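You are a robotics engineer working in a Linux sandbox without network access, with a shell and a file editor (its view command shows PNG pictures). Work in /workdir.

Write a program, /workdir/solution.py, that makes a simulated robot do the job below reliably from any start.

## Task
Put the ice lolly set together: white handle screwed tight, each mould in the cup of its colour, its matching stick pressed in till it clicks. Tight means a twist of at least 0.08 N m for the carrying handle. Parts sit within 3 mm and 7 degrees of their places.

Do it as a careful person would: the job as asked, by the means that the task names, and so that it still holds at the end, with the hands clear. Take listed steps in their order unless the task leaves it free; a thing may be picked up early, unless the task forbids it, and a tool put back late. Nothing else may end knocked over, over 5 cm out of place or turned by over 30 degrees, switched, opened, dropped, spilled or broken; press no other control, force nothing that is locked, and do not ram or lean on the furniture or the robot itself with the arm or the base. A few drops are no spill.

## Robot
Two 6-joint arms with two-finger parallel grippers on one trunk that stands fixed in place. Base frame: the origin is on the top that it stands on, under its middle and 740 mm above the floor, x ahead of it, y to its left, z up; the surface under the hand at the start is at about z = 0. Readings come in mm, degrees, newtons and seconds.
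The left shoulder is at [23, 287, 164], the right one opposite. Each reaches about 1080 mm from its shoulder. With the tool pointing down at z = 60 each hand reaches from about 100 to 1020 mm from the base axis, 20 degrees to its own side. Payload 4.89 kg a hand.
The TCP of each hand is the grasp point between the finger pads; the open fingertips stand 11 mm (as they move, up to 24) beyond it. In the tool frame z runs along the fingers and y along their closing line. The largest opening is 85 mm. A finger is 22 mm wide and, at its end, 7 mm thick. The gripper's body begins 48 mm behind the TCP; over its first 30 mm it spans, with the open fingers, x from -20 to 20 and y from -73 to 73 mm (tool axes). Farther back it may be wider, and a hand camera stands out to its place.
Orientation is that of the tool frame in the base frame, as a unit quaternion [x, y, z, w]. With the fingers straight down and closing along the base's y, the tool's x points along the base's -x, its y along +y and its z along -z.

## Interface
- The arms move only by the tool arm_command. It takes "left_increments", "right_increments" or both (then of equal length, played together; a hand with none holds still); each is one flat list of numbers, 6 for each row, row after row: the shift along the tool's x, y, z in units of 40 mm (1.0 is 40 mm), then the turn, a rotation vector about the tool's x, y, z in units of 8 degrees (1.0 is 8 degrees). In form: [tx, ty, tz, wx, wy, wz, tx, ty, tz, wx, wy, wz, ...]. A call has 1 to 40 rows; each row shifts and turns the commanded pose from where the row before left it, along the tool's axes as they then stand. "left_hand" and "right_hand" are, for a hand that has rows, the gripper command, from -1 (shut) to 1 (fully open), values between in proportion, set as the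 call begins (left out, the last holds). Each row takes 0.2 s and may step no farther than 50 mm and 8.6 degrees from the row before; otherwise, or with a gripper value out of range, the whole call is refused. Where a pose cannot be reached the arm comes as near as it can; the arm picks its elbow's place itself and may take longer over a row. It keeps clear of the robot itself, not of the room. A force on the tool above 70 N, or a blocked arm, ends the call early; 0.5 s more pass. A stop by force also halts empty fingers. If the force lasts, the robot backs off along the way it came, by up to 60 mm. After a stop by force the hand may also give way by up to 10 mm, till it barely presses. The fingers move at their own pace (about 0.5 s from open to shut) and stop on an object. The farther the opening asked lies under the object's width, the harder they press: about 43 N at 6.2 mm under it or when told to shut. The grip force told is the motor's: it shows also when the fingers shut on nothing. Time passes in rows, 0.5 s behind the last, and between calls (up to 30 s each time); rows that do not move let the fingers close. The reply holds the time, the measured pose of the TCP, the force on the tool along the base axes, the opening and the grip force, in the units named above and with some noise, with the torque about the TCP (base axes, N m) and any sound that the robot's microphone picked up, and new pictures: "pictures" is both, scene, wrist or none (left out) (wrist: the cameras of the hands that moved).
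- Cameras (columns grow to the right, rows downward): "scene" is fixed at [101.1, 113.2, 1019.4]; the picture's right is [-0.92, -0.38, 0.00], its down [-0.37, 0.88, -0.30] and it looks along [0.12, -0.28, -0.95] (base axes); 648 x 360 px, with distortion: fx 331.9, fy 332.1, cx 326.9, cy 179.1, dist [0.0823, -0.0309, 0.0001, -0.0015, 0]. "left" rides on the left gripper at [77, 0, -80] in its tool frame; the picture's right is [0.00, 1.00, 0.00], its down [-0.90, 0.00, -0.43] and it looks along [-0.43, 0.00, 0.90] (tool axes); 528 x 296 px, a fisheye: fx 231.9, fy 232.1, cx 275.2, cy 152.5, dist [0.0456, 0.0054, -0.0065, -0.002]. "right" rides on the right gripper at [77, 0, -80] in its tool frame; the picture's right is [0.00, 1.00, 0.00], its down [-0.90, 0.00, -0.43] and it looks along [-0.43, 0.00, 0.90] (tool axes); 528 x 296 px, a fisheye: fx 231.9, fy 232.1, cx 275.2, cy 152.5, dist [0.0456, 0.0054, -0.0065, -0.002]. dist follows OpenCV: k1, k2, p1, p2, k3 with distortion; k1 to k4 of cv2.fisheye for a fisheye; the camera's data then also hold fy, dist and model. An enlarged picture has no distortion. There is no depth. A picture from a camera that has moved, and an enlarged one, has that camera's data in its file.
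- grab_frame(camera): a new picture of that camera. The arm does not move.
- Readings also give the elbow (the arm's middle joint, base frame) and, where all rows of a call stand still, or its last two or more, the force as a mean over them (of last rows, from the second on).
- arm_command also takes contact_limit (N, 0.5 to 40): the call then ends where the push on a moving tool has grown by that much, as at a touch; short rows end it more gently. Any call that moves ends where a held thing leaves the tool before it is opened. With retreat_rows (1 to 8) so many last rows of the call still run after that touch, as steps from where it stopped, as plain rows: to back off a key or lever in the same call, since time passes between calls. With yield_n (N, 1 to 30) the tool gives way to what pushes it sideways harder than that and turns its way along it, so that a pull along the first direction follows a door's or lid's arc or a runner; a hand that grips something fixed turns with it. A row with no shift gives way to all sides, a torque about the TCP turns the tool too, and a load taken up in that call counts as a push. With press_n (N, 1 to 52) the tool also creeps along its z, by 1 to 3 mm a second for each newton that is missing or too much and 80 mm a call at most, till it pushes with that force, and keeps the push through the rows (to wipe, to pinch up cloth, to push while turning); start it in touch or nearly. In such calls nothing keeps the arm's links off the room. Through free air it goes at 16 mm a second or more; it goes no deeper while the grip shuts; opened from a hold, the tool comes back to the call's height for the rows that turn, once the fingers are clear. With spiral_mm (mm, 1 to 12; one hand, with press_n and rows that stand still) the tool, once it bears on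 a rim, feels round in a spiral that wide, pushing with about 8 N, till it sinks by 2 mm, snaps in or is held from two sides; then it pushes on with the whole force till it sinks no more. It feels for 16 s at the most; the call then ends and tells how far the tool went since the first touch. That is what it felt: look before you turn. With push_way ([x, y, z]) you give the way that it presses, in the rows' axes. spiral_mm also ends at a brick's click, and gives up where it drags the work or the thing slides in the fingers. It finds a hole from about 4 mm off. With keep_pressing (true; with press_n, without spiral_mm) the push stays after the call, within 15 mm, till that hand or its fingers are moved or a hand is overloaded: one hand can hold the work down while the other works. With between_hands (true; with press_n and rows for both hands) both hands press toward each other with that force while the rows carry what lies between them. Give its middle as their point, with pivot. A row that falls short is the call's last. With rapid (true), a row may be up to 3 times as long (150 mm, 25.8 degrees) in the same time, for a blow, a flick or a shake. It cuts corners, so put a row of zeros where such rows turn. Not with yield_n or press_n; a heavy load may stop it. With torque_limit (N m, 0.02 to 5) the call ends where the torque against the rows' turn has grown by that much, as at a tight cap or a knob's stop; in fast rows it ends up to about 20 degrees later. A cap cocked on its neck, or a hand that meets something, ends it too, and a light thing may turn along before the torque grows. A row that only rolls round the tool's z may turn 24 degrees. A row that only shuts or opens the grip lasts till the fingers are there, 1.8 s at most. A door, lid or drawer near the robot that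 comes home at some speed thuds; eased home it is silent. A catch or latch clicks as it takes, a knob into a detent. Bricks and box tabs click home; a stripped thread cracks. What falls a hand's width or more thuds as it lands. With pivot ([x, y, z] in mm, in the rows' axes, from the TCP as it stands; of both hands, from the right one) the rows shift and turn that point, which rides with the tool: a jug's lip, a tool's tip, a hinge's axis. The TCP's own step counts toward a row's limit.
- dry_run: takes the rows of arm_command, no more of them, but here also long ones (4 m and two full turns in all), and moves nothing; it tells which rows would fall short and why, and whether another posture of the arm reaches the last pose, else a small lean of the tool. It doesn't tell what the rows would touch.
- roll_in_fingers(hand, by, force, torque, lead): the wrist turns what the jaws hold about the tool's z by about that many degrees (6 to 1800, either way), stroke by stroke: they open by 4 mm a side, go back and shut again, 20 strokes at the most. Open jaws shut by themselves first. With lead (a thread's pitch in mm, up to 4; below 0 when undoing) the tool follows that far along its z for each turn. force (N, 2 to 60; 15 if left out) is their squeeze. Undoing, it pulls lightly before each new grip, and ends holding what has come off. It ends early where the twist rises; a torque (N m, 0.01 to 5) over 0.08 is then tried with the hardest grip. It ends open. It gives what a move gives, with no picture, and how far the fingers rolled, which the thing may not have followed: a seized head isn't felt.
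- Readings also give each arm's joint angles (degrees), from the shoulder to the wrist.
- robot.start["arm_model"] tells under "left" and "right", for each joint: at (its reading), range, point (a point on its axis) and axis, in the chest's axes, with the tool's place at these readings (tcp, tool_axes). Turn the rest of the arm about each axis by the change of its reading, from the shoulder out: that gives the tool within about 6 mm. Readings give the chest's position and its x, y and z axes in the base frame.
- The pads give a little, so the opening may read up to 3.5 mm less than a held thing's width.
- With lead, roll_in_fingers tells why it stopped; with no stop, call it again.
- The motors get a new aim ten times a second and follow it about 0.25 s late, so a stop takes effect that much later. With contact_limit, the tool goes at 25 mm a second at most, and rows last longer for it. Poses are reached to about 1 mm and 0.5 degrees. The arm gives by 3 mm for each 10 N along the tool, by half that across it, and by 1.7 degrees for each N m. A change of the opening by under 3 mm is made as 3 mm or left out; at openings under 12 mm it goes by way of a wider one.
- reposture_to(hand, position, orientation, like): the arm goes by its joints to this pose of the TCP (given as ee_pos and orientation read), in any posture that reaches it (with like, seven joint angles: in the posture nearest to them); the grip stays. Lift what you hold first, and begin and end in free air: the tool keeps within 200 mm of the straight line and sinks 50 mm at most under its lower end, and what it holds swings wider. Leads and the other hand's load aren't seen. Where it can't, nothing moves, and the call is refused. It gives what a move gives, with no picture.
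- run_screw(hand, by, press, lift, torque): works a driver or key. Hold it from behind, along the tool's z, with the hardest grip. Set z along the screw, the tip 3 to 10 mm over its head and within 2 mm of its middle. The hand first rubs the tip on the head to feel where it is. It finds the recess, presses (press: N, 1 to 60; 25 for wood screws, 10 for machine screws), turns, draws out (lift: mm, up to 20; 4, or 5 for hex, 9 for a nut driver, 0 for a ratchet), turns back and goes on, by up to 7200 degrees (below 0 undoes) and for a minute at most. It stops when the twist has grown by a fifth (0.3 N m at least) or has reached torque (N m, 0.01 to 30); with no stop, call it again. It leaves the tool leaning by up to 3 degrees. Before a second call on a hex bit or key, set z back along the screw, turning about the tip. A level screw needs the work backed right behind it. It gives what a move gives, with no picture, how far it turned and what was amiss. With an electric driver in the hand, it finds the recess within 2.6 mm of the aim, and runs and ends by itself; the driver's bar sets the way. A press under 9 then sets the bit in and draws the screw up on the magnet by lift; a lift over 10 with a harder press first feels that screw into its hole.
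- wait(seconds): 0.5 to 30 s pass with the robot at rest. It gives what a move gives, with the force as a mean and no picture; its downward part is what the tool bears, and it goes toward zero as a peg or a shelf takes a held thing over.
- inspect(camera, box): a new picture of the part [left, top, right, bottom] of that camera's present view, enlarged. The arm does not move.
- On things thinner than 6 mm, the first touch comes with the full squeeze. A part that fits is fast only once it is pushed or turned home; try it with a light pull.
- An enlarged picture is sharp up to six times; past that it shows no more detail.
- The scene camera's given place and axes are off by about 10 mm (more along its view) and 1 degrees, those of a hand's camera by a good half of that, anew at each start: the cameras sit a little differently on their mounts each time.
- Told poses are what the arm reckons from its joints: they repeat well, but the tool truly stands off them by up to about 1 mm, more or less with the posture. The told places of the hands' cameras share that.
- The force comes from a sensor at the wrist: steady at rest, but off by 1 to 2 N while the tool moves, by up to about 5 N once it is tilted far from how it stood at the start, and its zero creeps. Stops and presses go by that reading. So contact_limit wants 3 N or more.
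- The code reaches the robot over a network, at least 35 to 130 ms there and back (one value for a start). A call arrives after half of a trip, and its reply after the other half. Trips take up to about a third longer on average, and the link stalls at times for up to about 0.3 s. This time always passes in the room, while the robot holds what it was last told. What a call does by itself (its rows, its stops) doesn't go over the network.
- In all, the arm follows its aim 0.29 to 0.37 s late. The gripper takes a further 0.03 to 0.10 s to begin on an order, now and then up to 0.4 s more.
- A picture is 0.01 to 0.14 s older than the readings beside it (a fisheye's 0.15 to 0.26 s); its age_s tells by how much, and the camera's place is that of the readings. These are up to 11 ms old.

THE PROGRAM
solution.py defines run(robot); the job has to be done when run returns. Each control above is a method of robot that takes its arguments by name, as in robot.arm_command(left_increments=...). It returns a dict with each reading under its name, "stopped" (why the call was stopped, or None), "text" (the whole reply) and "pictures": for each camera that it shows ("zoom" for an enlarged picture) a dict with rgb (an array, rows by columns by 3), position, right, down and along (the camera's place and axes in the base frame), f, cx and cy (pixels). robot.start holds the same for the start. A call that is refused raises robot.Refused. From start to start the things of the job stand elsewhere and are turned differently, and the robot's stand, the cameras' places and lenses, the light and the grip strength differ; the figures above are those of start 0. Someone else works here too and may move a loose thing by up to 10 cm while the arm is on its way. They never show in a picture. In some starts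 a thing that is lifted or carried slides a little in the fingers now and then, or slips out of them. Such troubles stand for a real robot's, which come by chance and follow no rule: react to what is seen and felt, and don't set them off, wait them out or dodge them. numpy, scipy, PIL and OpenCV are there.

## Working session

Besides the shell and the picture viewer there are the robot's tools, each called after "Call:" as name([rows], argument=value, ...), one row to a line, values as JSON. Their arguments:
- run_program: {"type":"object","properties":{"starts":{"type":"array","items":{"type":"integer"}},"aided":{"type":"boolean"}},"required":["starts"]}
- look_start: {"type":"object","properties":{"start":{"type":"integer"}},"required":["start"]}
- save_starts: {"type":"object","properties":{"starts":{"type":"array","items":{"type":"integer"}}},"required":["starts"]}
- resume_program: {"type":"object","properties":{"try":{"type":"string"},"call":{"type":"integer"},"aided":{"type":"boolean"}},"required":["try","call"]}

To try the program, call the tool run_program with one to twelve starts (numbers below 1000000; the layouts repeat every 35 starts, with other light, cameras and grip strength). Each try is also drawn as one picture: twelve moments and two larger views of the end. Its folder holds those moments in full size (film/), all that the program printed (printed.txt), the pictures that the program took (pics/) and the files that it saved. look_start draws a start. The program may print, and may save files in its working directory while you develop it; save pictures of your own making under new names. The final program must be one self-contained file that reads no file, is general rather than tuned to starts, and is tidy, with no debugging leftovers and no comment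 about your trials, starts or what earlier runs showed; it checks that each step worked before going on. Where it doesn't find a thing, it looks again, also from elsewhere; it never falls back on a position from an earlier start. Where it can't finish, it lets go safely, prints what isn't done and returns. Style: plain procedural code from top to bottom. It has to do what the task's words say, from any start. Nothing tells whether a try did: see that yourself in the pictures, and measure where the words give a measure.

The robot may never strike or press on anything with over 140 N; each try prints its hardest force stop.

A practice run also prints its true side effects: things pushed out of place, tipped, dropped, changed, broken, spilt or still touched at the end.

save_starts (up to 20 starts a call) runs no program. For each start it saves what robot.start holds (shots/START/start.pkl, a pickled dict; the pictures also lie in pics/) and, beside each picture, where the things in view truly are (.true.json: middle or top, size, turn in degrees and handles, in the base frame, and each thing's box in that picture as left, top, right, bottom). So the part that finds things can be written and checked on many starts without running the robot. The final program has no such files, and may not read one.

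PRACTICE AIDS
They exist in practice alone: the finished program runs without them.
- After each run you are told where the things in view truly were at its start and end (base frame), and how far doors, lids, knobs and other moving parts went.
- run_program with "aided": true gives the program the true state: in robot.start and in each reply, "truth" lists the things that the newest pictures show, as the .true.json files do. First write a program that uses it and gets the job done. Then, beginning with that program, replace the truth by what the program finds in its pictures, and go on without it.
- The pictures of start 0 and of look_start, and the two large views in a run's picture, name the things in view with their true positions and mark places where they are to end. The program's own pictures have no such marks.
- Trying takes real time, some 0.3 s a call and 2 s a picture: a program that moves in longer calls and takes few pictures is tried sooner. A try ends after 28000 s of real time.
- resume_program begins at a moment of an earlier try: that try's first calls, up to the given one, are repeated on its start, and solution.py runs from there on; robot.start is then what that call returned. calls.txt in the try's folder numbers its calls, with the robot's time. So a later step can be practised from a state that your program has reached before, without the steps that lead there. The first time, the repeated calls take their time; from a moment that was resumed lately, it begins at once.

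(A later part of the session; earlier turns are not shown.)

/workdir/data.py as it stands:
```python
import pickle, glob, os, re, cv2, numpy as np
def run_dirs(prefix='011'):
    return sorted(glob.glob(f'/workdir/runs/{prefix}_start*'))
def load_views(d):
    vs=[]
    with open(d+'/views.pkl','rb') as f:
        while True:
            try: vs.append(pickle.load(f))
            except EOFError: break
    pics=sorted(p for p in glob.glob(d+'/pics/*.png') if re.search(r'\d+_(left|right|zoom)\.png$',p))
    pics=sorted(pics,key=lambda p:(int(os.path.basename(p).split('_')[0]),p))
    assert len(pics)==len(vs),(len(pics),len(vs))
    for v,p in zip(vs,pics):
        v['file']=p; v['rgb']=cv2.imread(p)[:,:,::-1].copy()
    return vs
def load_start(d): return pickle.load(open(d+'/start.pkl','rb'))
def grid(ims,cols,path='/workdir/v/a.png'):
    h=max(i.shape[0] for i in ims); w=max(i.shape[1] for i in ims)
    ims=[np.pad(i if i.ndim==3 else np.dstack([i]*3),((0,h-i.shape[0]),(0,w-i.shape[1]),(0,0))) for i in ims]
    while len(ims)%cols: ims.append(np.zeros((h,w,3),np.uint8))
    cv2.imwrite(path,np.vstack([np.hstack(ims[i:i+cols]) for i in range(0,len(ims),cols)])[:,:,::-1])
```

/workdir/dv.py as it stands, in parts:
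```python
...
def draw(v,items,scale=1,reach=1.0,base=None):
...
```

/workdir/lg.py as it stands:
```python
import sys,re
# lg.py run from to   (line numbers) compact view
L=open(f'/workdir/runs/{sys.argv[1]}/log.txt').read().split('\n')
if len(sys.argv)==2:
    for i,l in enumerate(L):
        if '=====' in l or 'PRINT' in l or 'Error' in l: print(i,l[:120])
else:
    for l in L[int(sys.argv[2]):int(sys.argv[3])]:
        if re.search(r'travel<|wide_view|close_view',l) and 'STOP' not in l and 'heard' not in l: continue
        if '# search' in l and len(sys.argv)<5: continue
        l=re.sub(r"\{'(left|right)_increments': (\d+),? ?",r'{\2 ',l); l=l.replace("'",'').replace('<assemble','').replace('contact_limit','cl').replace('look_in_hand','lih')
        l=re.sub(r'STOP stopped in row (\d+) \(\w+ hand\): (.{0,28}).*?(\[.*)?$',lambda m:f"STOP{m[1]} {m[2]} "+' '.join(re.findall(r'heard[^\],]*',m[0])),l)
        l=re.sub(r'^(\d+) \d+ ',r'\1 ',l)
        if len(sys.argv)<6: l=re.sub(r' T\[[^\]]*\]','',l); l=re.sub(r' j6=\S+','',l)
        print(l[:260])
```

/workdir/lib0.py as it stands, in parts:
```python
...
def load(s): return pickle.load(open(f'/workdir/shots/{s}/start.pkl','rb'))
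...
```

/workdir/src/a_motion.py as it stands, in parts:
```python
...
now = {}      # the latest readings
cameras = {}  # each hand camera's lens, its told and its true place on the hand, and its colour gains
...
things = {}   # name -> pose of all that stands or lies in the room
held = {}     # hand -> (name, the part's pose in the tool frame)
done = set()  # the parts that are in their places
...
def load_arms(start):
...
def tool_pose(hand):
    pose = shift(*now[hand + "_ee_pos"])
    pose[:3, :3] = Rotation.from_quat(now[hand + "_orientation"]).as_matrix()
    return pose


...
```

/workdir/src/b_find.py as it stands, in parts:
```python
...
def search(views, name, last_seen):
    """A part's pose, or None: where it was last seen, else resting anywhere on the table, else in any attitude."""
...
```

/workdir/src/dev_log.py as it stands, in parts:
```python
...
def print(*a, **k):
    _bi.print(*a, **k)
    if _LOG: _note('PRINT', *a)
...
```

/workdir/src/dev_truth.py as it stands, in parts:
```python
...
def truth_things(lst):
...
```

```bash
cd /workdir && python3 lg.py 014_start106 806 950 s
```

```text
682 1263.0 recover<_run_code wait {seconds: 1} l:[378.5, 339.8, 340.5] F[-0.1, -0.5, 0.2] w35.3 g0.0 r:[317.7, 1.8, 186.6] F[-0.3, -0.5, -0.1] w43.7 g0.0  
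683 1264.1 slide<raise_hand<recover  {2 } r:[317.8, 1.5, 205.9] F[-0.3, -0.3, -0.4] w43.7 g0.0  
   # fit survey stand moved [2.7, 3.2, 0.0] [0.0, 0.0, -4.9] support 0.51 err [-0.1, 0.2, 0.0] tilt 0.0/0.0
   # fit survey stand moved [0.7, -1.2, 0.0] [-0.0, -0.0, 3.2] support 0.78 err [-0.3, -0.2, 0.0] tilt 0.0/0.0
   # fit find_furniture holder moved [0.7, 1.6, -0.0] [-0.0, -0.0, 0.0] support 0.88 err [-0.3, 0.6, -0.0] tilt 0.0/0.0
   # search white handle ([319.0, 2.0, 87.0], support 0.76, err [-0.4, 0.2, 0.6] tilt 0.3/0.0)
   # search yellow mould ([224.0, 141.0, 41.0], support 0.92, err [-0.3, -0.2, 0.0] tilt 0.0/0.0)
   # search green mould ([481.0, 306.0, 41.0], support 0.69, err [-1.3, 0.2, 0.0] tilt 0.0/0.0)
   # search orange mould ([326.0, 298.0, 41.0], support 0.79, err [-0.3, -0.1, -0.0] tilt 0.0/0.0)
   # search pink mould ([316.0, 129.0, 41.0], support 0.80, err [-0.5, 0.4, 0.0] tilt 0.0/0.0)
   # search blue mould ([350.0, 224.0, 41.0], support 0.66, err [-1.0, -0.5, -0.0] tilt 0.0/0.0)
   # search purple mould ([130.0, 200.0, 41.0], support 0.88, err [-0.5, 0.2, 0.0] tilt 0.0/0.0)
   # search yellow stick ([456.0, -8.0, 25.0], support 0.76, err [-0.5, 1.2, 1.0] tilt 109.0/109.0)
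   # search green stick ([145.0, -246.0, 21.0], support 0.79, err [-0.7, -0.8, -3.3] tilt 109.5/109.0)
   # search orange stick ([450.0, -207.0, 23.0], support 0.68, err [-0.4, 0.4, -0.2] tilt 108.1/107.0)
   # search pink stick ([137.0, -157.0, 22.0], support 0.91, err [0.2, -0.3, -1.8] tilt 109.4/109.0)
   # search blue stick ([139.0, -11.0, 23.0], support 0.87, err [0.3, 0.5, -0.2] tilt 107.2/107.0)
   # search purple stick ([238.0, -164.0, 57.0], support 0.82, err [-0.5, 0.3, -0.0] tilt 0.0/0.0)
   # =========== assemble yellow mould
701 1310.0 set_opening<pick_up  {3 left_hand: 0.13} l:[255.7, -118.6, 219.4] F[-0.3, 0.0, 0.8] w47.9 g0.0  
703 1313.8 slide<pick_up  {5 } l:[223.8, 141.4, 124.0] F[0.0, -0.2, 0.2] w47.9 g0.2  
   # fit pick_up yellow mould moved [-1.0, -0.5, 0.0] [0.2, 0.0, -0.1] support 0.88 err [-1.3, -0.7, 0.0] tilt 0.2/0.0
705 1314.8 slide<pick_up  {1 } l:[223.1, 140.0, 123.8] F[-0.1, 0.1, 0.3] w47.9 g0.0  
706 1317.5 slide<pick_up  {10 cl: 4} l:[222.6, 139.4, 82.9] F[-0.3, 0.4, 0.2] w47.9 g0.1  
707 1319.0 set_opening<grip<pick_up  {3 left_hand: -1.0} l:[222.6, 139.4, 83.2] F[-0.2, 0.3, 0.9] w36.1 g22.6  
708 1319.8 slide<lift  {1 } l:[222.1, 139.7, 107.5] F[0.3, 0.0, -0.3] w36.1 g22.5  
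709 1321.3 slide<raise_hand<lift  {4 } l:[222.3, 139.7, 188.3] F[0.3, 0.3, -0.5] w36.1 g23.0  
   # fit lih yellow mould moved [-0.4, 0.1, -2.3] [0.3, -1.7, 0.0] support 0.72 err [-2.0, -0.1, -1.9] tilt 1.7/0.0
   # in hand yellow mould [0.1, 0.1, 44.2] [0.033, -0.005, -0.999] err [-2.0, -0.1, -1.9] tilt 1.7/0.0
712 1328.1 slide<aim<set_in  {5 } l:[355.2, 47.3, 133.2] F[-0.1, 0.3, 0.4] w36.1 g23.1  
   # fit aim stand moved [0.5, 0.5, -0.0] [-0.0, 0.0, -0.3] support 0.51 err [0.2, 0.3, 0.0] tilt 0.0/0.0
   # fit lih yellow mould moved [0.8, 1.5, 4.7] [0.2, -2.2, 0.0] support 0.44 err [0.9, 3.0, 2.8] tilt 2.2/0.0
   # fit lih yellow mould moved [2.4, 4.4, 5.4] [0.2, -14.1, 0.1] support 0.45 err [6.9, 11.2, 7.7] tilt 13.9/0.0
   # fit lih yellow mould moved [4.3, 6.7, 9.5] [0.3, -7.1, 0.1] support 0.42 err [6.5, 10.8, 6.9] tilt 13.9/0.0
   # fit lih yellow mould moved [4.8, 7.2, 4.0] [0.1, -7.9, 0.0] support 0.55 err [11.4, 16.6, 14.6] tilt 27.1/0.0
   # in hand yellow mould [19.4, -0.7, 28.3] [-0.426, -0.008, -0.905] err [11.4, 16.6, 14.6] tilt 27.1/0.0
715 1330.2 slide<aim<set_in  {6 } l:[354.2, 44.8, 123.1] F[2.1, 1.1, -0.4] w35.7 g22.4  
   # fit aim stand moved [0.1, 0.0, -0.0] [-0.0, 0.0, 0.2] support 0.65 err [0.3, 0.4, -0.0] tilt 0.0/0.0
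   # fit lih yellow mould moved [0.7, 0.4, -0.4] [-0.1, -2.5, 0.0] support 0.44 err [14.8, 19.1, 3.9] tilt 2.3/24.0
   # fit lih yellow mould moved [-5.8, -8.0, -7.0] [-0.1, -3.2, 0.0] support 0.66 err [6.9, 8.9, 3.9] tilt 31.0/24.0
   # fit lih yellow mould moved [-9.6, -12.7, -6.9] [-0.1, -17.1, 0.3] support 0.64 err [7.2, 9.2, 4.0] tilt 30.9/24.0
   # fit lih yellow mould moved [-5.3, -7.3, -1.0] [0.0, -8.6, 0.1] support 0.71 err [5.3, 7.1, 2.8] tilt 29.4/24.0
   # in hand yellow mould [6.9, -0.2, 35.7] [0.076, -0.008, -0.997] err [5.3, 7.1, 2.8] tilt 29.4/24.0
718 1332.6 slide<aim<set_in  {7 } l:[351.7, 40.2, 123.9] F[0.0, 0.6, 0.1] w35.7 g22.8  
   # fit aim stand moved [-0.5, -0.1, 0.0] [-0.0, 0.0, -0.6] support 0.60 err [-0.2, 0.3, 0.0] tilt 0.0/0.0
   # fit lih yellow mould moved [-1.7, -1.0, -1.2] [0.1, -1.1, 0.0] support 0.50 err [1.7, 3.8, 5.6] tilt 1.3/5.0
   # fit lih yellow mould moved [-2.1, 1.4, 11.0] [0.6, -2.7, 0.1] support 0.44 err [1.4, 6.5, 3.0] tilt 25.1/5.0
   # fit lih yellow mould moved [0.2, 2.2, -0.2] [0.0, 0.9, -0.0] support 0.23 err [0.5, 3.6, -16.6] tilt 21.7/5.0
   # fit lih yellow mould moved [-3.7, -0.7, 8.3] [0.5, -8.1, 0.2] support 0.42 err [1.1, 6.0, 2.8] tilt 26.6/5.0
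   # in hand yellow mould [4.9, -0.8, 36.8] [0.094, -0.009, -0.995] err [1.7, 3.8, 5.6] tilt 1.3/5.0
721 1333.8 slide<set_in  {1 } l:[352.5, 41.7, 124.1] F[-0.5, 0.4, -0.1] w35.7 g22.7  
722 1334.9 slide<set_in  {2 } l:[352.5, 41.5, 109.1] F[-0.4, 0.3, 0.5] w35.7 g23.2  
723 1336.9 slide<set_in  {11 cl: 5} l:[352.3, 42.2, 94.1] F[0.4, 1.2, -0.8] w35.7 g22.8 STOP7 the force on the tool change 
724 1354.2 set_in  {3 press_n: 10, spiral_mm: 4, push_way: [-0.09, 0.01, 1.0]} l:[354.0, 45.7, 87.9] F[-3.7, 1.4, 9.4] w35.7 g23.0  [the left tool went since the first touch: [1.2, 3.7, -5.5]]
725 1356.1 set_opening<let_go  {3 left_hand: 0.13} l:[354.1, 45.6, 88.0] F[-0.5, 0.2, 0.3] w48.3 g0.0  
726 1357.4 slide<back_off  {3 } l:[351.3, 43.2, 130.0] F[-0.1, 0.3, -0.3] w48.3 g0.0  
727 1358.7 slide<raise_hand  {3 } l:[351.5, 42.4, 190.2] F[-0.2, 0.3, -0.2] w48.3 g0.0  
   # =========== assemble green mould
728 1361.2 set_opening<pick_up  {3 left_hand: 0.13} l:[351.5, 42.4, 190.0] F[-0.3, 0.1, -0.2] w48.3 g0.0  
730 1369.0 slide<pick_up  {5 } l:[470.4, 292.2, 120.2] F[-0.9, 0.8, 1.3] w48.3 g0.0  
   # fit pick_up green mould moved [1.2, -0.9, -0.0] [0.1, 0.1, -0.5] support 0.90 err [-0.1, -0.7, -0.0] tilt 0.1/0.0
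732 1370.0 slide<pick_up  {1 } l:[471.9, 290.4, 120.2] F[-1.1, 0.6, 1.0] w48.3 g0.0  
733 1372.5 slide<pick_up  {9 cl: 4} l:[479.6, 301.4, 82.2] F[-0.8, 0.6, 1.3] w48.3 g0.1  
734 1373.9 set_opening<grip<pick_up  {3 left_hand: -1.0} l:[479.6, 301.4, 82.3] F[-1.1, 0.3, 1.6] w35.7 g22.6  
735 1375.0 slide<lift  {2 } l:[480.2, 301.8, 107.1] F[-1.1, 0.4, 0.5] w35.7 g22.6  
736 1376.5 slide<raise_hand<lift  {4 } l:[479.7, 301.3, 187.9] F[-1.1, 0.8, 0.5] w35.7 g23.0  
   # fit lih green mould moved [1.0, 1.2, -2.9] [-0.0, -0.2, -0.0] support 0.77 err [1.2, 0.2, -2.3] tilt 0.3/0.0
   # in hand green mould [9.2, -0.1, 43.6] [-0.334, 0.001, -0.943] err [1.2, 0.2, -2.3] tilt 0.3/0.0
739 1383.1 slide<aim<set_in  {5 } l:[295.3, 64.3, 133.4] F[0.7, 0.8, -0.3] w35.7 g23.1  
   # fit aim stand moved [-3.6, -3.0, -0.0] [-0.0, 0.0, 1.1] support 0.59 err [-0.8, 1.3, -0.0] tilt 0.0/0.0
   # fit lih green mould moved [-0.6, 2.0, 1.7] [0.4, -0.5, 0.1] support 0.74 err [-1.0, 0.9, -1.1] tilt 0.9/0.0
   # in hand green mould [10.5, 0.0, 41.3] [-0.326, -0.006, -0.945] err [-1.0, 0.9, -1.1] tilt 0.9/0.0
742 1384.6 slide<aim<set_in  {3 } l:[291.8, 58.7, 131.0] F[1.2, 0.9, -0.6] w35.7 g22.8  
   # fit aim stand moved [-0.3, -0.3, -0.0] [-0.0, 0.0, -0.2] support 0.60 err [-1.1, 1.0, -0.0] tilt 0.0/0.0
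   # fit lih green mould moved [-0.3, 0.5, 0.6] [0.2, -0.6, 0.0] support 0.75 err [-1.4, 1.0, 0.0] tilt 0.5/0.0
   # in hand green mould [10.9, -0.0, 40.6] [-0.316, -0.01, -0.949] err [-1.4, 1.0, 0.0] tilt 0.5/0.0
745 1386.0 slide<set_in  {1 } l:[292.6, 56.4, 131.4] F[0.6, 0.6, -0.7] w35.7 g23.1  
746 1387.1 slide<set_in  {2 } l:[292.9, 57.9, 115.0] F[0.3, 0.6, -0.2] w35.7 g22.8  
747 1389.8 slide<set_in  {12 cl: 5} l:[292.4, 57.2, 90.6] F[0.7, 0.5, 0.9] w35.7 g23.0 STOP11 the force on the tool change 
748 1391.3 set_opening<let_go  {3 left_hand: 0.13} l:[292.4, 57.2, 90.6] F[0.6, 0.7, -0.2] w47.5 g0.0  
749 1392.6 slide<back_off  {3 } l:[287.9, 71.0, 133.5] F[0.5, 0.5, -0.6] w47.5 g0.0  
750 1393.9 slide<raise_hand  {3 } l:[287.7, 71.0, 194.0] F[0.5, 0.4, -1.3] w47.5 g0.0  
   # =========== assemble orange mould
751 1396.5 set_opening<pick_up  {3 left_hand: 0.13} l:[287.8, 71.0, 193.9] F[0.5, 0.0, -1.1] w47.5 g0.0  
753 1401.2 slide<pick_up  {5 } l:[325.7, 297.6, 124.2] F[-0.3, 0.3, 0.5] w47.5 g0.1  
   # fit pick_up orange mould moved [-0.1, -0.5, 0.0] [0.2, 0.0, 0.2] support 0.87 err [-0.4, -0.6, 0.0] tilt 0.2/0.0
755 1402.1 slide<pick_up  {1 } l:[325.7, 297.7, 123.0] F[-0.3, -0.1, 0.3] w47.5 g0.1  
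756 1404.6 slide<pick_up  {9 cl: 4} l:[326.1, 297.1, 83.9] F[-0.4, 0.2, 0.5] w47.5 g0.2  
757 1406.1 set_opening<grip<pick_up  {3 left_hand: -1.0} l:[326.2, 297.2, 84.0] F[0.0, 0.4, 0.6] w36.9 g22.8  
758 1407.2 slide<lift  {2 } l:[325.9, 297.2, 108.3] F[0.1, 0.0, -0.3] w36.9 g23.2  
759 1408.7 slide<raise_hand<lift  {4 } l:[325.9, 297.1, 189.0] F[0.0, -0.3, -0.5] w36.9 g22.2  
   # fit lih orange mould moved [-0.7, -0.2, -2.8] [0.1, -1.7, 0.0] support 0.80 err [-1.2, 0.0, -2.7] tilt 1.7/0.0
   # in hand orange mould [1.0, -0.2, 45.7] [0.031, -0.003, -1.0] err [-1.2, 0.0, -2.7] tilt 1.7/0.0
762 1413.7 slide<aim<set_in  {5 } l:[257.9, 8.5, 135.4] F[-0.2, -0.1, 0.2] w36.9 g22.7  
   # fit aim stand moved [0.2, -0.9, -0.0] [0.0, -0.0, 1.2] support 0.51 err [-0.8, 0.1, -0.0] tilt 0.0/0.0
   # fit lih orange mould moved [0.0, -0.1, 0.3] [0.3, -0.0, 0.0] support 0.67 err [-1.4, -0.2, -1.9] tilt 0.2/0.0
   # in hand orange mould [1.0, -0.3, 45.3] [0.031, -0.008, -0.999] err [-1.4, -0.2, -1.9] tilt 0.2/0.0
765 1414.8 slide<set_in  {1 } l:[258.5, 6.6, 135.3] F[-0.2, 0.2, 0.1] w36.9 g22.8  
766 1415.9 slide<set_in  {2 } l:[258.4, 6.7, 118.1] F[-0.3, 0.0, 0.6] w36.9 g23.3  
767 1418.6 slide<set_in  {11 cl: 5} l:[257.1, 6.7, 92.3] F[0.4, -0.1, 0.9] w36.9 g22.7 STOP11 the force on the tool change 
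768 1420.1 set_opening<let_go  {3 left_hand: 0.13} l:[257.1, 6.7, 92.3] F[0.1, 0.1, 0.5] w48.3 g0.1  
769 1421.3 slide<back_off  {3 } l:[258.1, 6.9, 137.2] F[-0.4, 0.2, -0.8] w48.3 g0.0  
770 1422.8 slide<raise_hand  {4 } l:[257.7, 7.4, 196.8] F[0.1, 0.1, -0.5] w48.3 g0.1  
```

```bash
cd /workdir && cat > vw.py <<'EOF'
exec(open('dv.py').read())
import sys
def load_run(run):
    """views of a full run, lazily with pictures; sets up arms and cameras"""
    d=f'/workdir/runs/{run}'; st=load_start(d); now.clear(); now.update(st); load_arms(st)
    vs=[]
    with open(d+'/views.pkl','rb') as f:
        while True:
            try: vs.append(pickle.load(f))
            except EOFError: break
    pics=sorted((p for p in glob.glob(d+'/pics/*.png') if re.search(r'\d+_(left|right|zoom)\.png$',p)),key=lambda p:(int(os.path.basename(p).split('_')[0]),p))
    assert len(pics)>=len(vs),(len(pics),len(vs))
    for v,p in zip(vs,pics): v['file']=p
    return vs
def use(v):
    """restore the program's state at that view"""
    v=dict(v); v['rgb']=cv2.imread(v['file'])[:,:,::-1].copy()
    now.update(v['now']); things.clear(); things.update(v['things']); held.clear(); held.update(v['held']); done.clear(); done.update(v['done'])
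    for h,c in v['cameras'].items(): cameras[h]=dict(c)
    v['T']=truth_things(v['truth'] or [])
    return v
def show(v,items,size=396):
    im=draw(v,items); im=cv2.resize(im,None,fx=size/max(im.shape),fy=size/max(im.shape),interpolation=cv2.INTER_AREA)
    cv2.putText(im,f"{v['n']} {v['who'][2] if len(v['who'])>2 else ''}",(3,12),0,0.45,(255,0,0),1); return im
EOF
cat > t14.py <<'EOF'
exec(open('vw.py').read())
vs=load_run(sys.argv[1]); ims=[]
for n in map(int,sys.argv[2:]):
    v=use(next(v for v in vs if v['n']==n))
    ims.append(show(v,[(a,tool_pose(h)@b) for h,(a,b) in held.items()] if os.environ.get('D') else [],size=int(os.environ.get('S',396))))
grid(ims,int(os.environ.get('C',4)))
EOF
python3 t14.py 014_start106 704 710 713 714 737 740 741 764
```

```text
(no output)
```

View /workdir/v/a.png

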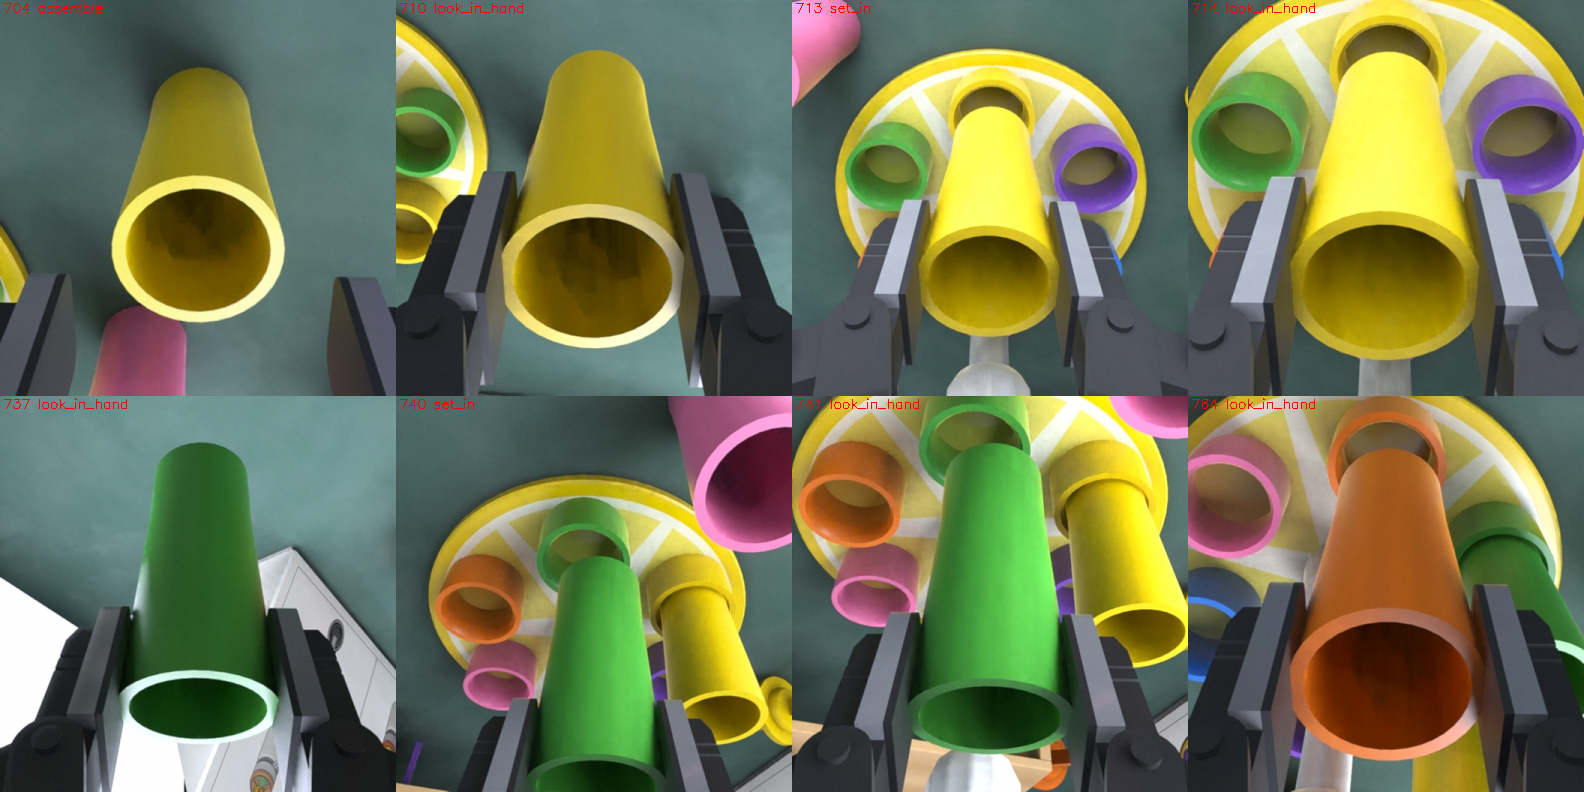

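```bash
cd /workdir && python3 lg.py 014_start106 1031 1078; python3 lg.py 014_start106 1288 1368
```

```text
   # =========== assemble yellow stick
832 1525.4 set_opening<pick_up  {3 right_hand: -0.44} r:[402.3, -319.9, 339.4] F[-0.7, -0.6, -0.2] w23.6 g0.1  
834 1530.3 slide<pick_up  {5 } r:[461.2, 17.9, 89.7] F[-0.3, -0.8, 0.0] w23.6 g0.0  
   # fit pick_up yellow stick moved [1.2, -1.7, -0.0] [0.0, 0.0, 0.1] support 0.90 err [0.7, -0.5, 0.9] tilt 109.0/109.0
836 1531.3 slide<pick_up  {1 } r:[462.0, 16.4, 89.2] F[-1.1, -1.6, 0.7] w23.6 g0.0  
837 1534.0 slide<pick_up  {10 cl: 4} r:[461.0, 16.4, 48.5] F[-0.6, -0.8, 0.1] w23.6 g0.0  
838 1535.5 set_opening<grip<pick_up  {3 right_hand: -1.0} r:[461.0, 16.4, 48.6] F[-0.7, -0.9, 0.7] w4.2 g19.2  
839 1537.2 slide<raise_hand<lift  {5 } r:[460.5, 16.1, 148.4] F[-1.1, -0.8, -0.6] w4.2 g18.9  
   # fit lih yellow stick moved [0.5, -0.1, -1.7] [0.1, -0.2, -0.1] support 0.87 err [1.1, -0.8, 0.1] tilt 109.2/108.0
   # in hand yellow stick [26.3, -0.6, 25.2] [0.945, -0.002, 0.326] err [1.1, -0.8, 0.1] tilt 109.2/108.0
841 1539.9 set_opening<hand_over  {3 left_hand: -0.11} l:[380.9, 339.6, 340.2] F[0.4, -0.1, 0.2] w38.4 g0.0  
   # fit lih yellow stick moved [-0.8, 0.9, 0.5] [0.1, 0.2, -0.0] support 0.87 err [-1.8, 2.0, 1.2] tilt 44.6/44.0
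   # in hand yellow stick [27.3, -0.9, 26.0] [0.946, -0.004, 0.323] err [-1.8, 2.0, 1.2] tilt 44.6/44.0
845 1550.2 slide<hand_over  {5 } l:[393.1, 212.9, 189.8] F[1.2, 1.8, -0.2] w38.4 g0.1  
   # fit hand_over yellow stick moved [-0.1, -1.6, 0.3] [0.3, 0.3, -0.0] support 0.83 err [-1.9, 0.4, 1.5] tilt 44.3/44.0
847 1551.3 slide<hand_over  {1 } l:[392.7, 211.4, 190.6] F[1.3, 1.4, -0.4] w38.4 g0.1  
848 1554.0 slide<hand_over  {10 cl: 4} l:[405.1, 186.3, 161.3] F[1.6, 2.0, 0.4] w38.4 g0.1  
849 1555.7 set_opening<grip<hand_over  {3 left_hand: -1.0} l:[405.2, 186.3, 161.3] F[1.6, 1.0, 0.8] w17.9 g22.4  
850 1557.2 set_opening<hand_over  {3 right_hand: -0.43} r:[434.0, 129.4, 118.3] F[-2.1, -2.6, 2.3] w23.9 g0.0  
851 1558.7 slide<back_off<hand_over  {4 } r:[460.9, 72.3, 148.1] F[-2.2, -1.5, 1.7] w23.9 g0.0  
   # fit lih yellow stick moved [1.3, -1.6, -1.4] [-0.4, -0.2, 0.0] support 0.77 err [-0.8, -0.8, 0.6] tilt 44.1/44.0
   # in hand yellow stick [-0.5, -0.5, 44.6] [0.009, -0.004, -1.0] err [-0.8, -0.8, 0.6] tilt 44.1/44.0
855 1567.3 slide<aim<set_in  {3 } l:[352.9, 45.7, 201.9] F[-0.1, 0.0, -0.5] w17.9 g22.7  
   # fit aim stand moved [-0.5, -0.1, 0.0] [-0.0, -0.0, -0.3] support 0.68 err [-0.9, 0.3, -0.0] tilt 0.0/0.0
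   # fit aim yellow mould moved [0.1, 0.3, 0.0] [-0.1, 0.2, -0.0] support 0.29 err [-0.3, -0.6, 0.0] tilt 0.2/0.0
   # fit lih yellow stick moved [-0.5, 0.5, -0.4] [-0.1, 0.2, -0.0] support 0.64 err [-2.0, 0.6, -0.1] tilt 0.3/0.0
   # in hand yellow stick [0.2, -0.4, 45.0] [0.01, 0.0, -1.0] err [-2.0, 0.6, -0.1] tilt 0.3/0.0
858 1568.5 slide<set_in  {1 } l:[353.6, 46.0, 202.7] F[-0.5, 0.1, -0.1] w17.9 g23.1  
859 1569.6 slide<set_in  {2 } l:[353.4, 45.0, 186.6] F[-0.1, -0.1, 0.2] w17.9 g22.7  
860 1574.4 slide<set_in  {22 cl: 5} l:[353.3, 45.5, 130.5] F[0.1, -0.3, 0.2] w17.9 g22.5 STOP21 the force on the tool change heard: snap
861 1575.9 set_opening<let_go  {3 left_hand: -0.29} l:[353.3, 45.5, 130.5] F[0.3, -0.2, 0.4] w30.0 g0.1  
862 1577.2 slide<back_off  {3 } l:[353.4, 45.6, 175.6] F[0.0, -0.1, -0.1] w30.0 g0.0  
863 1578.2 slide<raise_hand  {2 } l:[353.6, 45.4, 195.7] F[0.0, 0.5, -0.1] w30.0 g0.3  
   # =========== assemble green stick
   # =========== assemble orange stick
974 1844.4 set_opening<pick_up  {3 right_hand: -0.44} r:[401.1, -319.7, 338.7] F[-1.1, -0.3, 0.1] w23.9 g0.0  
976 1849.6 slide<pick_up  {5 } r:[466.5, -182.6, 84.4] F[-0.8, -0.6, 0.6] w23.9 g0.1  
   # fit pick_up orange stick moved [-0.3, -0.5, 0.0] [1.0, -0.1, 0.4] support 0.66 err [-0.8, 0.0, -0.7] tilt 108.1/107.0
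978 1850.6 slide<pick_up  {1 } r:[466.5, -182.0, 84.1] F[-0.9, -1.2, 0.5] w23.9 g0.0  
979 1853.1 slide<pick_up  {9 cl: 4} r:[456.5, -181.3, 45.4] F[-1.3, -0.8, 0.2] w23.9 g0.0  
980 1854.6 set_opening<grip<pick_up  {3 right_hand: -1.0} r:[456.5, -181.3, 45.6] F[-1.6, -0.5, 0.6] w4.2 g19.4  
981 1856.3 slide<raise_hand<lift  {5 } r:[455.8, -181.7, 145.5] F[-1.2, -0.4, -0.8] w4.2 g19.3  
   # fit lih orange stick moved [-1.0, 1.4, 0.0] [-0.1, -3.6, 0.0] support 0.42 err [-0.6, 1.1, -0.5] tilt 104.6/104.0
   # fit lih orange stick moved [-0.7, -0.3, -0.1] [-0.1, -1.0, 0.0] support 0.55 err [2.8, -19.1, 16.0] tilt 73.3/104.0
   # fit lih orange stick moved [-0.8, 0.3, -1.0] [-0.0, -0.0, 0.0] support 0.55 err [2.9, -17.7, 15.8] tilt 67.4/104.0
   # fit lih orange stick moved [-0.7, -0.7, 0.3] [-0.0, -0.9, 0.1] support 0.55 err [3.4, -19.8, 18.8] tilt 80.1/104.0
   # in hand orange stick [-45.4, -0.7, 3.2] [-0.981, 0.001, -0.195] err [3.4, -19.8, 18.8] tilt 80.1/104.0
983 1859.1 set_opening<hand_over  {3 left_hand: -0.11} l:[378.8, 340.3, 340.1] F[-0.1, -0.3, 0.0] w38.0 g0.1  
   # fit lih orange stick moved [-0.5, 0.1, 0.2] [0.0, -0.4, 0.0] support 0.42 err [-1.8, 5.1, 27.3] tilt 43.9/69.0
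   # fit lih orange stick moved [0.6, -1.4, -4.3] [-0.0, 1.5, 0.0] support 0.45 err [13.7, -27.5, 23.0] tilt 3.7/69.0
   # fit lih orange stick moved [-0.2, 0.5, -5.0] [-0.0, 1.4, 0.1] support 0.49 err [12.3, -24.4, 22.2] tilt 10.7/69.0
   # fit lih orange stick moved [-0.2, 0.4, -1.0] [-0.0, -0.3, 0.1] support 0.39 err [7.2, -13.6, 24.8] tilt 30.0/69.0
   # in hand orange stick [-15.9, -0.7, -11.1] [-0.71, 0.001, -0.704] err [12.3, -24.4, 22.2] tilt 10.7/69.0
987 1871.0 slide<hand_over  {7 } l:[427.5, 145.1, 208.3] F[-2.1, 4.3, 2.3] w38.4 g0.1  
   # fit hand_over orange stick moved [-1.3, 0.4, -0.2] [-0.0, 0.0, -0.0] support 0.03 err [10.9, -23.0, 22.0] tilt 10.7/69.0
989 1872.3 set_opening<hand_over  {3 left_hand: -0.11} l:[427.9, 144.5, 208.1] F[-2.5, 4.5, 2.7] w38.8 g0.1  
990 1874.0 slide<back_off<hand_over  {5 } l:[420.1, 158.4, 286.1] F[0.1, 0.1, 0.0] w38.0 g0.0  
   # PRINT orange stick: the left hand did not get the orange stick
991 1875.6 recover<_run_code wait {seconds: 1} l:[420.2, 158.3, 286.0] F[0.0, 0.3, -0.2] w38.0 g0.1 r:[436.6, 124.4, 108.2] F[-1.1, -1.7, 0.7] w4.2 g19.7  
992 1876.9 slide<raise_hand<recover  {3 } r:[436.5, 124.1, 158.4] F[-1.4, -1.5, 0.6] w4.2 g19.5  
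   # fit survey stand moved [-0.0, -0.1, 0.0] [-0.0, -0.0, 0.0] support 0.70 err [-1.1, 0.2, 0.0] tilt 0.0/0.0
   # fit survey stand moved [-3.1, -1.8, 0.0] [-0.0, -0.0, -4.2] support 0.70 err [-1.1, 0.2, 0.0] tilt 0.0/0.0
   # fit find_furniture holder moved [0.8, 1.4, -0.0] [-0.0, -0.0, -0.1] support 0.87 err [-0.2, 0.4, -0.0] tilt 0.0/0.0
   # fit survey yellow stick moved [-0.0, 0.4, 0.3] [-0.3, -0.1, 0.0] support 0.51 err [-1.0, -0.3, 0.3] tilt 0.3/0.0
   # fit survey purple mould moved [-0.1, 0.0, -0.1] [-0.1, -0.6, 0.0] support 0.60 err [-0.8, 0.6, -0.1] tilt 0.6/0.0
   # fit survey pink mould moved [-0.4, -0.3, 0.6] [0.1, -0.1, 0.0] support 0.68 err [-0.7, -0.3, 0.6] tilt 0.1/0.0
   # fit survey orange mould moved [-0.8, -0.2, 0.2] [0.4, -0.2, 0.0] support 0.60 err [-1.3, 0.5, 0.2] tilt 0.4/0.0
   # fit survey green mould moved [-0.4, 0.0, -1.1] [0.2, -0.1, 0.0] support 0.58 err [-1.8, -1.1, -1.1] tilt 0.2/0.0
   # fit survey blue mould moved [0.1, -0.6, 0.4] [-0.2, -0.2, -0.0] support 0.67 err [0.3, -0.2, 0.4] tilt 0.3/0.0
   # =========== assemble orange stick
   # fit lih orange stick moved [-0.2, -0.4, -0.9] [-0.0, 0.2, 0.0] support 0.46 err [-10.5, -0.9, 33.7] tilt 45.5/104.0
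   # fit lih orange stick moved [-2.1, -0.2, -2.9] [0.0, 1.3, 0.0] support 0.44 err [-3.3, -0.8, 28.6] tilt 46.6/104.0
   # fit lih orange stick moved [-2.7, 0.0, -2.6] [0.0, 1.4, 0.0] support 0.41 err [-0.6, -0.5, 24.7] tilt 39.8/104.0
   # fit lih orange stick moved [-0.3, -0.1, -0.4] [0.0, 0.1, 0.0] support 0.41 err [-4.1, -0.6, 28.4] tilt 31.5/104.0
   # in hand orange stick [-15.7, -1.0, -10.2] [-0.712, 0.002, -0.703] err [-10.5, -0.9, 33.7] tilt 45.5/104.0
1014 1933.2 slide<put_down<hand_over  {3 } r:[399.8, -359.5, 65.9] F[-0.8, -0.8, 0.3] w4.2 g19.3  
1015 1935.2 slide<put_down<hand_over  {13 cl: 3} r:[400.5, -359.7, 46.1] F[-0.5, -0.8, 0.1] w4.2 g19.6 STOP7 the force on the tool change 
1016 1936.7 set_opening<let_go<put_down  {3 right_hand: -0.31} r:[400.4, -359.7, 46.0] F[-1.0, -1.6, -0.3] w28.9 g0.0  
1017 1938.0 slide<back_off<put_down  {3 } r:[399.2, -359.7, 86.4] F[-0.8, -0.8, -1.1] w28.9 g0.1  
1018 1939.7 slide<raise_hand<put_down  {5 } r:[399.7, -359.7, 206.1] F[-0.9, -1.7, -0.7] w28.9 g0.1  
```

```bash
cd /workdir && python3 lg.py 014_start106 1448 1478 | grep -v "slide\|set_open" | cut -c1-150;  python3 lg.py 014_start106 1558 1642 | cut -c1-190 | grep -v "fit lih"; python3 lg.py 014_start106 1676 1692; python3 lg.py 014_start106 1774 1790 | cut -c1-190| tail -8
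```

```text
   # =========== assemble pink stick
   # fit pick_up pink stick moved [-0.7, 0.6, 0.0] [0.2, -0.0, 0.1] support 0.74 err [-0.3, 0.5, -1.6] tilt 109.2/109.0
   # fit lih pink stick moved [0.3, 1.2, 0.6] [-0.1, -2.0, 0.0] support 0.37 err [-0.2, 1.1, -1.1] tilt 107.2/108.0
   # fit lih pink stick moved [-2.9, 0.6, 3.4] [-0.0, -2.0, 0.0] support 0.53 err [-17.5, -2.0, 17.3] tilt 65.2/108.0
   # fit lih pink stick moved [-2.9, 0.6, 2.6] [-0.0, -2.7, 0.0] support 0.56 err [-18.2, -2.0, 18.8] tilt 71.5/108.0
   # fit lih pink stick moved [-2.2, 0.8, 1.7] [-0.0, -2.1, 0.0] support 0.51 err [-20.8, -2.5, 20.3] tilt 79.1/108.0
   # in hand pink stick [-44.6, -1.1, 3.4] [-0.948, 0.0, -0.317] err [-18.2, -2.0, 18.8] tilt 71.5/108.0
   # fit lih pink stick moved [0.4, -0.4, 0.2] [0.0, -1.0, 0.0] support 0.37 err [-1.0, 0.0, 26.2] tilt 24.9/63.0
   # fit lih pink stick moved [0.4, -0.2, -1.8] [0.0, 0.4, -0.0] support 0.44 err [-0.9, 32.1, 17.8] tilt 8.7/63.0
   # fit lih pink stick moved [0.4, 0.6, -4.1] [0.0, 0.4, 0.0] support 0.44 err [-1.0, 21.1, 17.2] tilt 1.7/63.0
   # fit lih pink stick moved [0.4, -0.5, -1.1] [0.0, 0.3, 0.0] support 0.41 err [-1.0, 18.8, 19.1] tilt 5.2/63.0
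   # in hand pink stick [-23.9, -0.7, -5.4] [-0.694, -0.0, -0.72] err [-1.0, 21.1, 17.2] tilt 1.7/63.0
   # fit hand_over pink stick moved [-3.5, -0.2, 0.1] [0.1, 0.0, 0.0] support 0.17 err [-4.4, 20.9, 17.4] tilt 1.7/63.0
   # =========== assemble pink stick
1133 2188.1 set_opening<pick_up  {3 left_hand: -0.44} l:[378.7, 339.7, 339.9] F[-0.4, -0.7, 0.4] w23.9 g0.0  
1135 2194.1 slide<pick_up  {5 } l:[160.5, 121.2, 88.3] F[-0.5, -0.2, 0.8] w23.9 g0.1  
   # fit pick_up pink stick moved [-0.5, 1.1, -0.0] [0.6, 0.0, 0.3] support 0.91 err [0.0, 1.3, -0.5] tilt 109.5/109.0
1137 2195.0 slide<pick_up  {1 } l:[159.9, 122.0, 88.1] F[-0.2, -0.3, 0.7] w23.9 g0.1  
1138 2197.7 slide<pick_up  {10 cl: 4} l:[159.7, 122.3, 46.8] F[-0.1, -0.1, 0.8] w23.9 g0.1  
1139 2199.2 set_opening<grip<pick_up  {3 left_hand: -1.0} l:[159.6, 122.0, 47.8] F[-0.5, 0.3, 0.5] w4.2 g19.5  
1140 2200.9 slide<raise_hand<lift  {5 } l:[159.9, 122.9, 147.3] F[-0.5, -0.1, -0.2] w4.2 g19.0  
   # in hand pink stick [27.6, -0.7, 23.9] [0.947, 0.001, 0.321] err [0.1, 2.2, 0.5] tilt 108.7/109.0
1142 2203.5 set_opening<hand_over  {3 right_hand: -0.11} r:[401.1, -320.0, 340.1] F[-0.8, -0.4, -0.4] w38.0 g0.0  
   # in hand pink stick [26.7, -0.7, 23.6] [0.944, 0.002, 0.329] err [0.5, -0.8, 1.3] tilt 59.6/59.0
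1146 2217.3 slide<hand_over  {5 } r:[230.2, 96.1, 170.4] F[-1.9, -3.8, 1.4] w38.0 g0.2  
   # fit hand_over pink stick moved [1.1, 0.8, 0.6] [0.7, 0.4, 0.0] support 0.83 err [1.6, -0.0, 1.9] tilt 59.2/59.0
1148 2218.3 slide<hand_over  {1 } r:[233.3, 98.0, 172.3] F[-1.6, -3.4, 1.3] w38.0 g0.1  
1149 2220.8 slide<hand_over  {9 cl: 4} r:[246.2, 127.9, 151.3] F[-1.3, -4.1, 1.7] w38.0 g0.1  
1150 2222.5 set_opening<grip<hand_over  {3 right_hand: -1.0} r:[246.7, 127.9, 151.3] F[-1.5, -5.0, 1.8] w17.9 g22.5  
1151 2224.0 set_opening<hand_over  {3 left_hand: -0.43} l:[274.9, 192.6, 124.2] F[1.5, -0.1, -0.6] w23.9 g0.1  
1152 2225.5 slide<back_off<hand_over  {4 } l:[296.8, 240.9, 169.5] F[1.2, -0.6, -0.8] w23.9 g0.1  
   # in hand pink stick [-0.4, -1.7, 44.9] [0.006, -0.007, -1.0] err [2.2, 1.2, 1.6] tilt 58.5/59.0
1156 2234.8 slide<aim<set_in  {3 } r:[276.4, -49.8, 202.6] F[-1.0, -0.6, -0.5] w17.9 g22.7  
   # fit aim stand moved [0.5, 0.5, -0.0] [0.0, 0.0, -0.2] support 0.71 err [-0.5, 1.0, 0.0] tilt 0.0/0.0
   # fit aim pink mould moved [0.5, -0.5, -0.0] [-0.4, -0.1, 0.0] support 0.44 err [0.8, 0.4, -0.0] tilt 0.4/0.0
   # in hand pink stick [0.5, -0.7, 40.0] [0.1, -0.006, -0.995] err [2.5, 0.3, 4.6] tilt 5.3/0.0
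1159 2236.5 slide<aim<set_in  {3 } r:[274.7, -46.1, 198.2] F[-0.4, -1.3, 0.5] w17.9 g23.2  
   # fit aim stand moved [-0.1, -0.1, -0.0] [0.0, 0.0, -0.1] support 0.69 err [-0.6, 0.9, 0.0] tilt 0.0/0.0
   # fit aim pink mould moved [0.6, -0.6, -0.0] [-0.3, -0.0, -0.0] support 0.31 err [0.7, 0.3, -0.0] tilt 0.3/0.0
   # in hand pink stick [-0.2, -0.6, 40.6] [0.106, -0.004, -0.994] err [1.1, 0.2, 3.7] tilt 0.5/7.0
1162 2237.7 slide<set_in  {1 } r:[274.6, -46.1, 197.2] F[-1.2, -1.8, 0.3] w17.9 g23.2  
1163 2238.8 slide<set_in  {2 } r:[275.1, -46.9, 182.8] F[-1.0, -0.9, 0.5] w17.9 g22.8  
1164 2243.5 slide<set_in  {23 cl: 5} r:[275.0, -46.5, 131.5] F[-1.0, -0.5, 0.8] w17.9 g23.1 STOP20 the force on the tool change 
1165 2249.7 set_in  {3 press_n: 10, spiral_mm: 4, push_way: [-0.11, 0.01, 0.99]} r:[271.5, -44.4, 130.4] F[-1.6, 0.2, -0.4] w17.9 g22.9 STOP3 it sank and bears again, or  heard: snap
1166 2251.2 slide<set_in  {4 } r:[271.5, -44.6, 198.9] F[-1.2, -1.3, -1.0] w17.9 g23.2  
   # in hand pink stick [-0.4, -0.4, 41.1] [0.101, -0.004, -0.995] err [1.9, 0.7, 2.9] tilt 0.2/6.0
1169 2254.0 slide<aim<set_in  {3 } r:[274.5, -45.6, 198.9] F[-0.7, -0.6, -0.9] w17.9 g22.7  
   # fit aim stand moved [0.8, -1.1, -0.0] [-0.0, 0.0, 0.1] support 0.70 err [0.2, -0.2, 0.0] tilt 0.0/0.0
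   # fit aim pink mould moved [-0.1, 0.2, 0.0] [-0.1, -0.0, 0.0] support 0.20 err [-1.1, 0.9, -70.0] tilt 0.1/6.0
   # in hand pink stick [-0.3, -0.7, 41.2] [0.102, -0.004, -0.995] err [2.2, 0.5, 2.9] tilt 0.2/6.0
1172 2255.2 slide<set_in  {1 } r:[275.9, -47.0, 198.6] F[-1.1, -1.0, -0.7] w17.9 g23.6  
1173 2256.3 slide<set_in  {2 } r:[275.0, -47.3, 183.2] F[-0.9, -0.8, 0.0] w17.9 g23.1  
1174 2259.7 slide<set_in  {23 cl: 5} r:[275.2, -47.3, 150.6] F[-0.8, -1.0, 0.6] w17.9 g22.9 STOP14 the force on the tool change 
1175 2275.0 set_in  {3 press_n: 10, spiral_mm: 4, push_way: [-0.1, 0.0, 0.99]} r:[272.9, -46.0, 129.3] F[-0.8, -1.8, 0.8] w17.9 g22.7 STOP3 it sank and bears again, or  
1176 2277.3 press_home  {8 press_n: 12, push_way: [-0.1, 0.02, 1.0]} r:[273.6, -45.5, 129.3] F[-1.9, -3.9, 12.3] w17.9 g23.0  
1177 2279.6 press_home  {8 press_n: 22, push_way: [-0.1, 0.02, 1.0]} r:[273.8, -45.5, 129.1] F[-1.3, -3.1, 20.4] w17.9 g22.4  
1178 2281.9 press_home  {8 press_n: 35, push_way: [-0.1, 0.02, 1.0]} r:[274.5, -45.2, 118.5] F[-2.0, -6.0, 32.4] w17.9 g23.4  
1179 2284.2 set_opening<let_go  {3 right_hand: -0.29} r:[274.4, -45.4, 118.7] F[-0.7, -0.6, -0.1] w30.0 g0.3  
1180 2285.5 slide<back_off  {3 } r:[269.0, -44.0, 150.7] F[0.1, -1.5, -0.8] w30.0 g0.0  
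   # =========== assemble pink stick
1201 2346.7 set_opening<pick_up  {3 right_hand: -0.29} r:[400.0, -319.6, 339.3] F[-0.4, -0.2, -0.2] w30.0 g0.0  
1203 2353.0 slide<pick_up  {5 } r:[276.7, -47.1, 168.4] F[-1.3, -0.5, 0.4] w30.0 g0.1  
   # fit pick_up pink stick moved [1.7, 1.9, -0.0] [-0.2, -0.1, 0.3] support 0.70 err [0.6, 2.3, 1.0] tilt 1.3/0.0
1205 2353.9 slide<pick_up  {1 } r:[278.6, -45.1, 168.6] F[-1.2, -1.0, 0.0] w30.0 g0.1  
1206 2356.6 slide<pick_up  {10 cl: 4} r:[278.8, -45.6, 128.2] F[-1.0, -0.9, 0.8] w30.0 g0.0  
1207 2358.1 set_opening<grip<pick_up  {3 right_hand: -1.0} r:[278.8, -45.6, 128.3] F[-1.2, -1.3, 1.0] w12.2 g23.1  
1208 2360.4 press_home  {8 press_n: 12, push_way: [0.01, -0.01, 1.0]} r:[280.0, -45.2, 127.7] F[-2.8, -2.6, 11.2] w12.2 g22.5  
1209 2362.7 press_home  {8 press_n: 22, push_way: [0.01, -0.01, 1.0]} r:[280.0, -45.0, 127.5] F[-2.1, -3.2, 21.0] w12.2 g22.8  
1210 2365.0 press_home  {8 press_n: 35, push_way: [0.01, -0.02, 1.0]} r:[280.4, -44.4, 118.6] F[-1.8, -1.7, 27.3] w12.2 g23.2  
1211 2367.3 set_opening<let_go  {3 right_hand: -0.29} r:[280.4, -44.4, 119.1] F[-0.8, -1.5, 0.0] w30.0 g0.0  
1212 2368.6 slide<back_off  {3 } r:[278.4, -45.4, 152.6] F[-0.9, -0.8, -0.7] w30.0 g0.0  
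   # PRINT pink stick: the pink stick is not fast yet
1270 2502.4 slide<pick_up  {10 cl: 4} r:[279.7, -46.0, 127.8] F[-0.8, -1.2, 0.1] w30.0 g0.1  
1271 2503.8 set_opening<grip<pick_up  {3 right_hand: -1.0} r:[279.6, -46.0, 128.0] F[-0.5, -0.9, 0.6] w12.2 g22.8  
1272 2506.1 press_home  {8 press_n: 12, push_way: [0.01, -0.02, 1.0]} r:[279.9, -45.4, 127.6] F[-2.1, -2.9, 12.8] w12.2 g23.0  
1273 2508.4 press_home  {8 press_n: 22, push_way: [0.02, -0.02, 1.0]} r:[280.3, -45.3, 127.3] F[-2.5, -2.1, 23.0] w12.2 g23.0  
1274 2510.7 press_home  {8 press_n: 35, push_way: [0.01, -0.01, 1.0]} r:[280.5, -44.7, 117.8] F[-2.1, -1.3, 26.5] w12.2 g22.8  
1275 2513.1 set_opening<let_go  {3 right_hand: -0.29} r:[280.6, -44.8, 118.5] F[-0.5, -1.3, -0.2] w30.0 g0.1  
1276 2514.3 slide<back_off  {3 } r:[279.2, -45.1, 152.0] F[-0.9, -0.8, -0.3] w30.0 g0.0  
   # PRINT pink stick: the pink stick is not fast yet
```

```bash
cd /workdir && python3 - <<'EOF'
exec(open('vw.py').read())
vs=load_run('014_start106')
print([(v['n'],v['who'][2]) for v in vs if 975<v['n']<1200 and v['dist'] is None])
EOF
```

```text
[(977, 'assemble'), (982, 'look_in_hand'), (986, 'look_in_hand'), (988, 'assemble'), (1011, 'look_in_hand'), (1041, 'assemble'), (1046, 'look_in_hand'), (1050, 'look_in_hand'), (1052, 'assemble'), (1059, 'look_in_hand'), (1062, 'set_in'), (1063, 'look_in_hand'), (1073, 'assemble'), (1078, 'look_in_hand'), (1082, 'look_in_hand'), (1084, 'assemble'), (1107, 'look_in_hand'), (1136, 'assemble'), (1141, 'look_in_hand'), (1145, 'look_in_hand'), (1147, 'assemble'), (1154, 'look_in_hand'), (1157, 'set_in'), (1158, 'look_in_hand'), (1160, 'set_in'), (1161, 'look_in_hand'), (1167, 'look_in_hand'), (1170, 'set_in'), (1171, 'look_in_hand')]
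```

```bash
cd /workdir && D=1 python3 t14.py 014_start106 977 982 1078 1141 1154 1157 1158 1171
```

```text
(no output)
```

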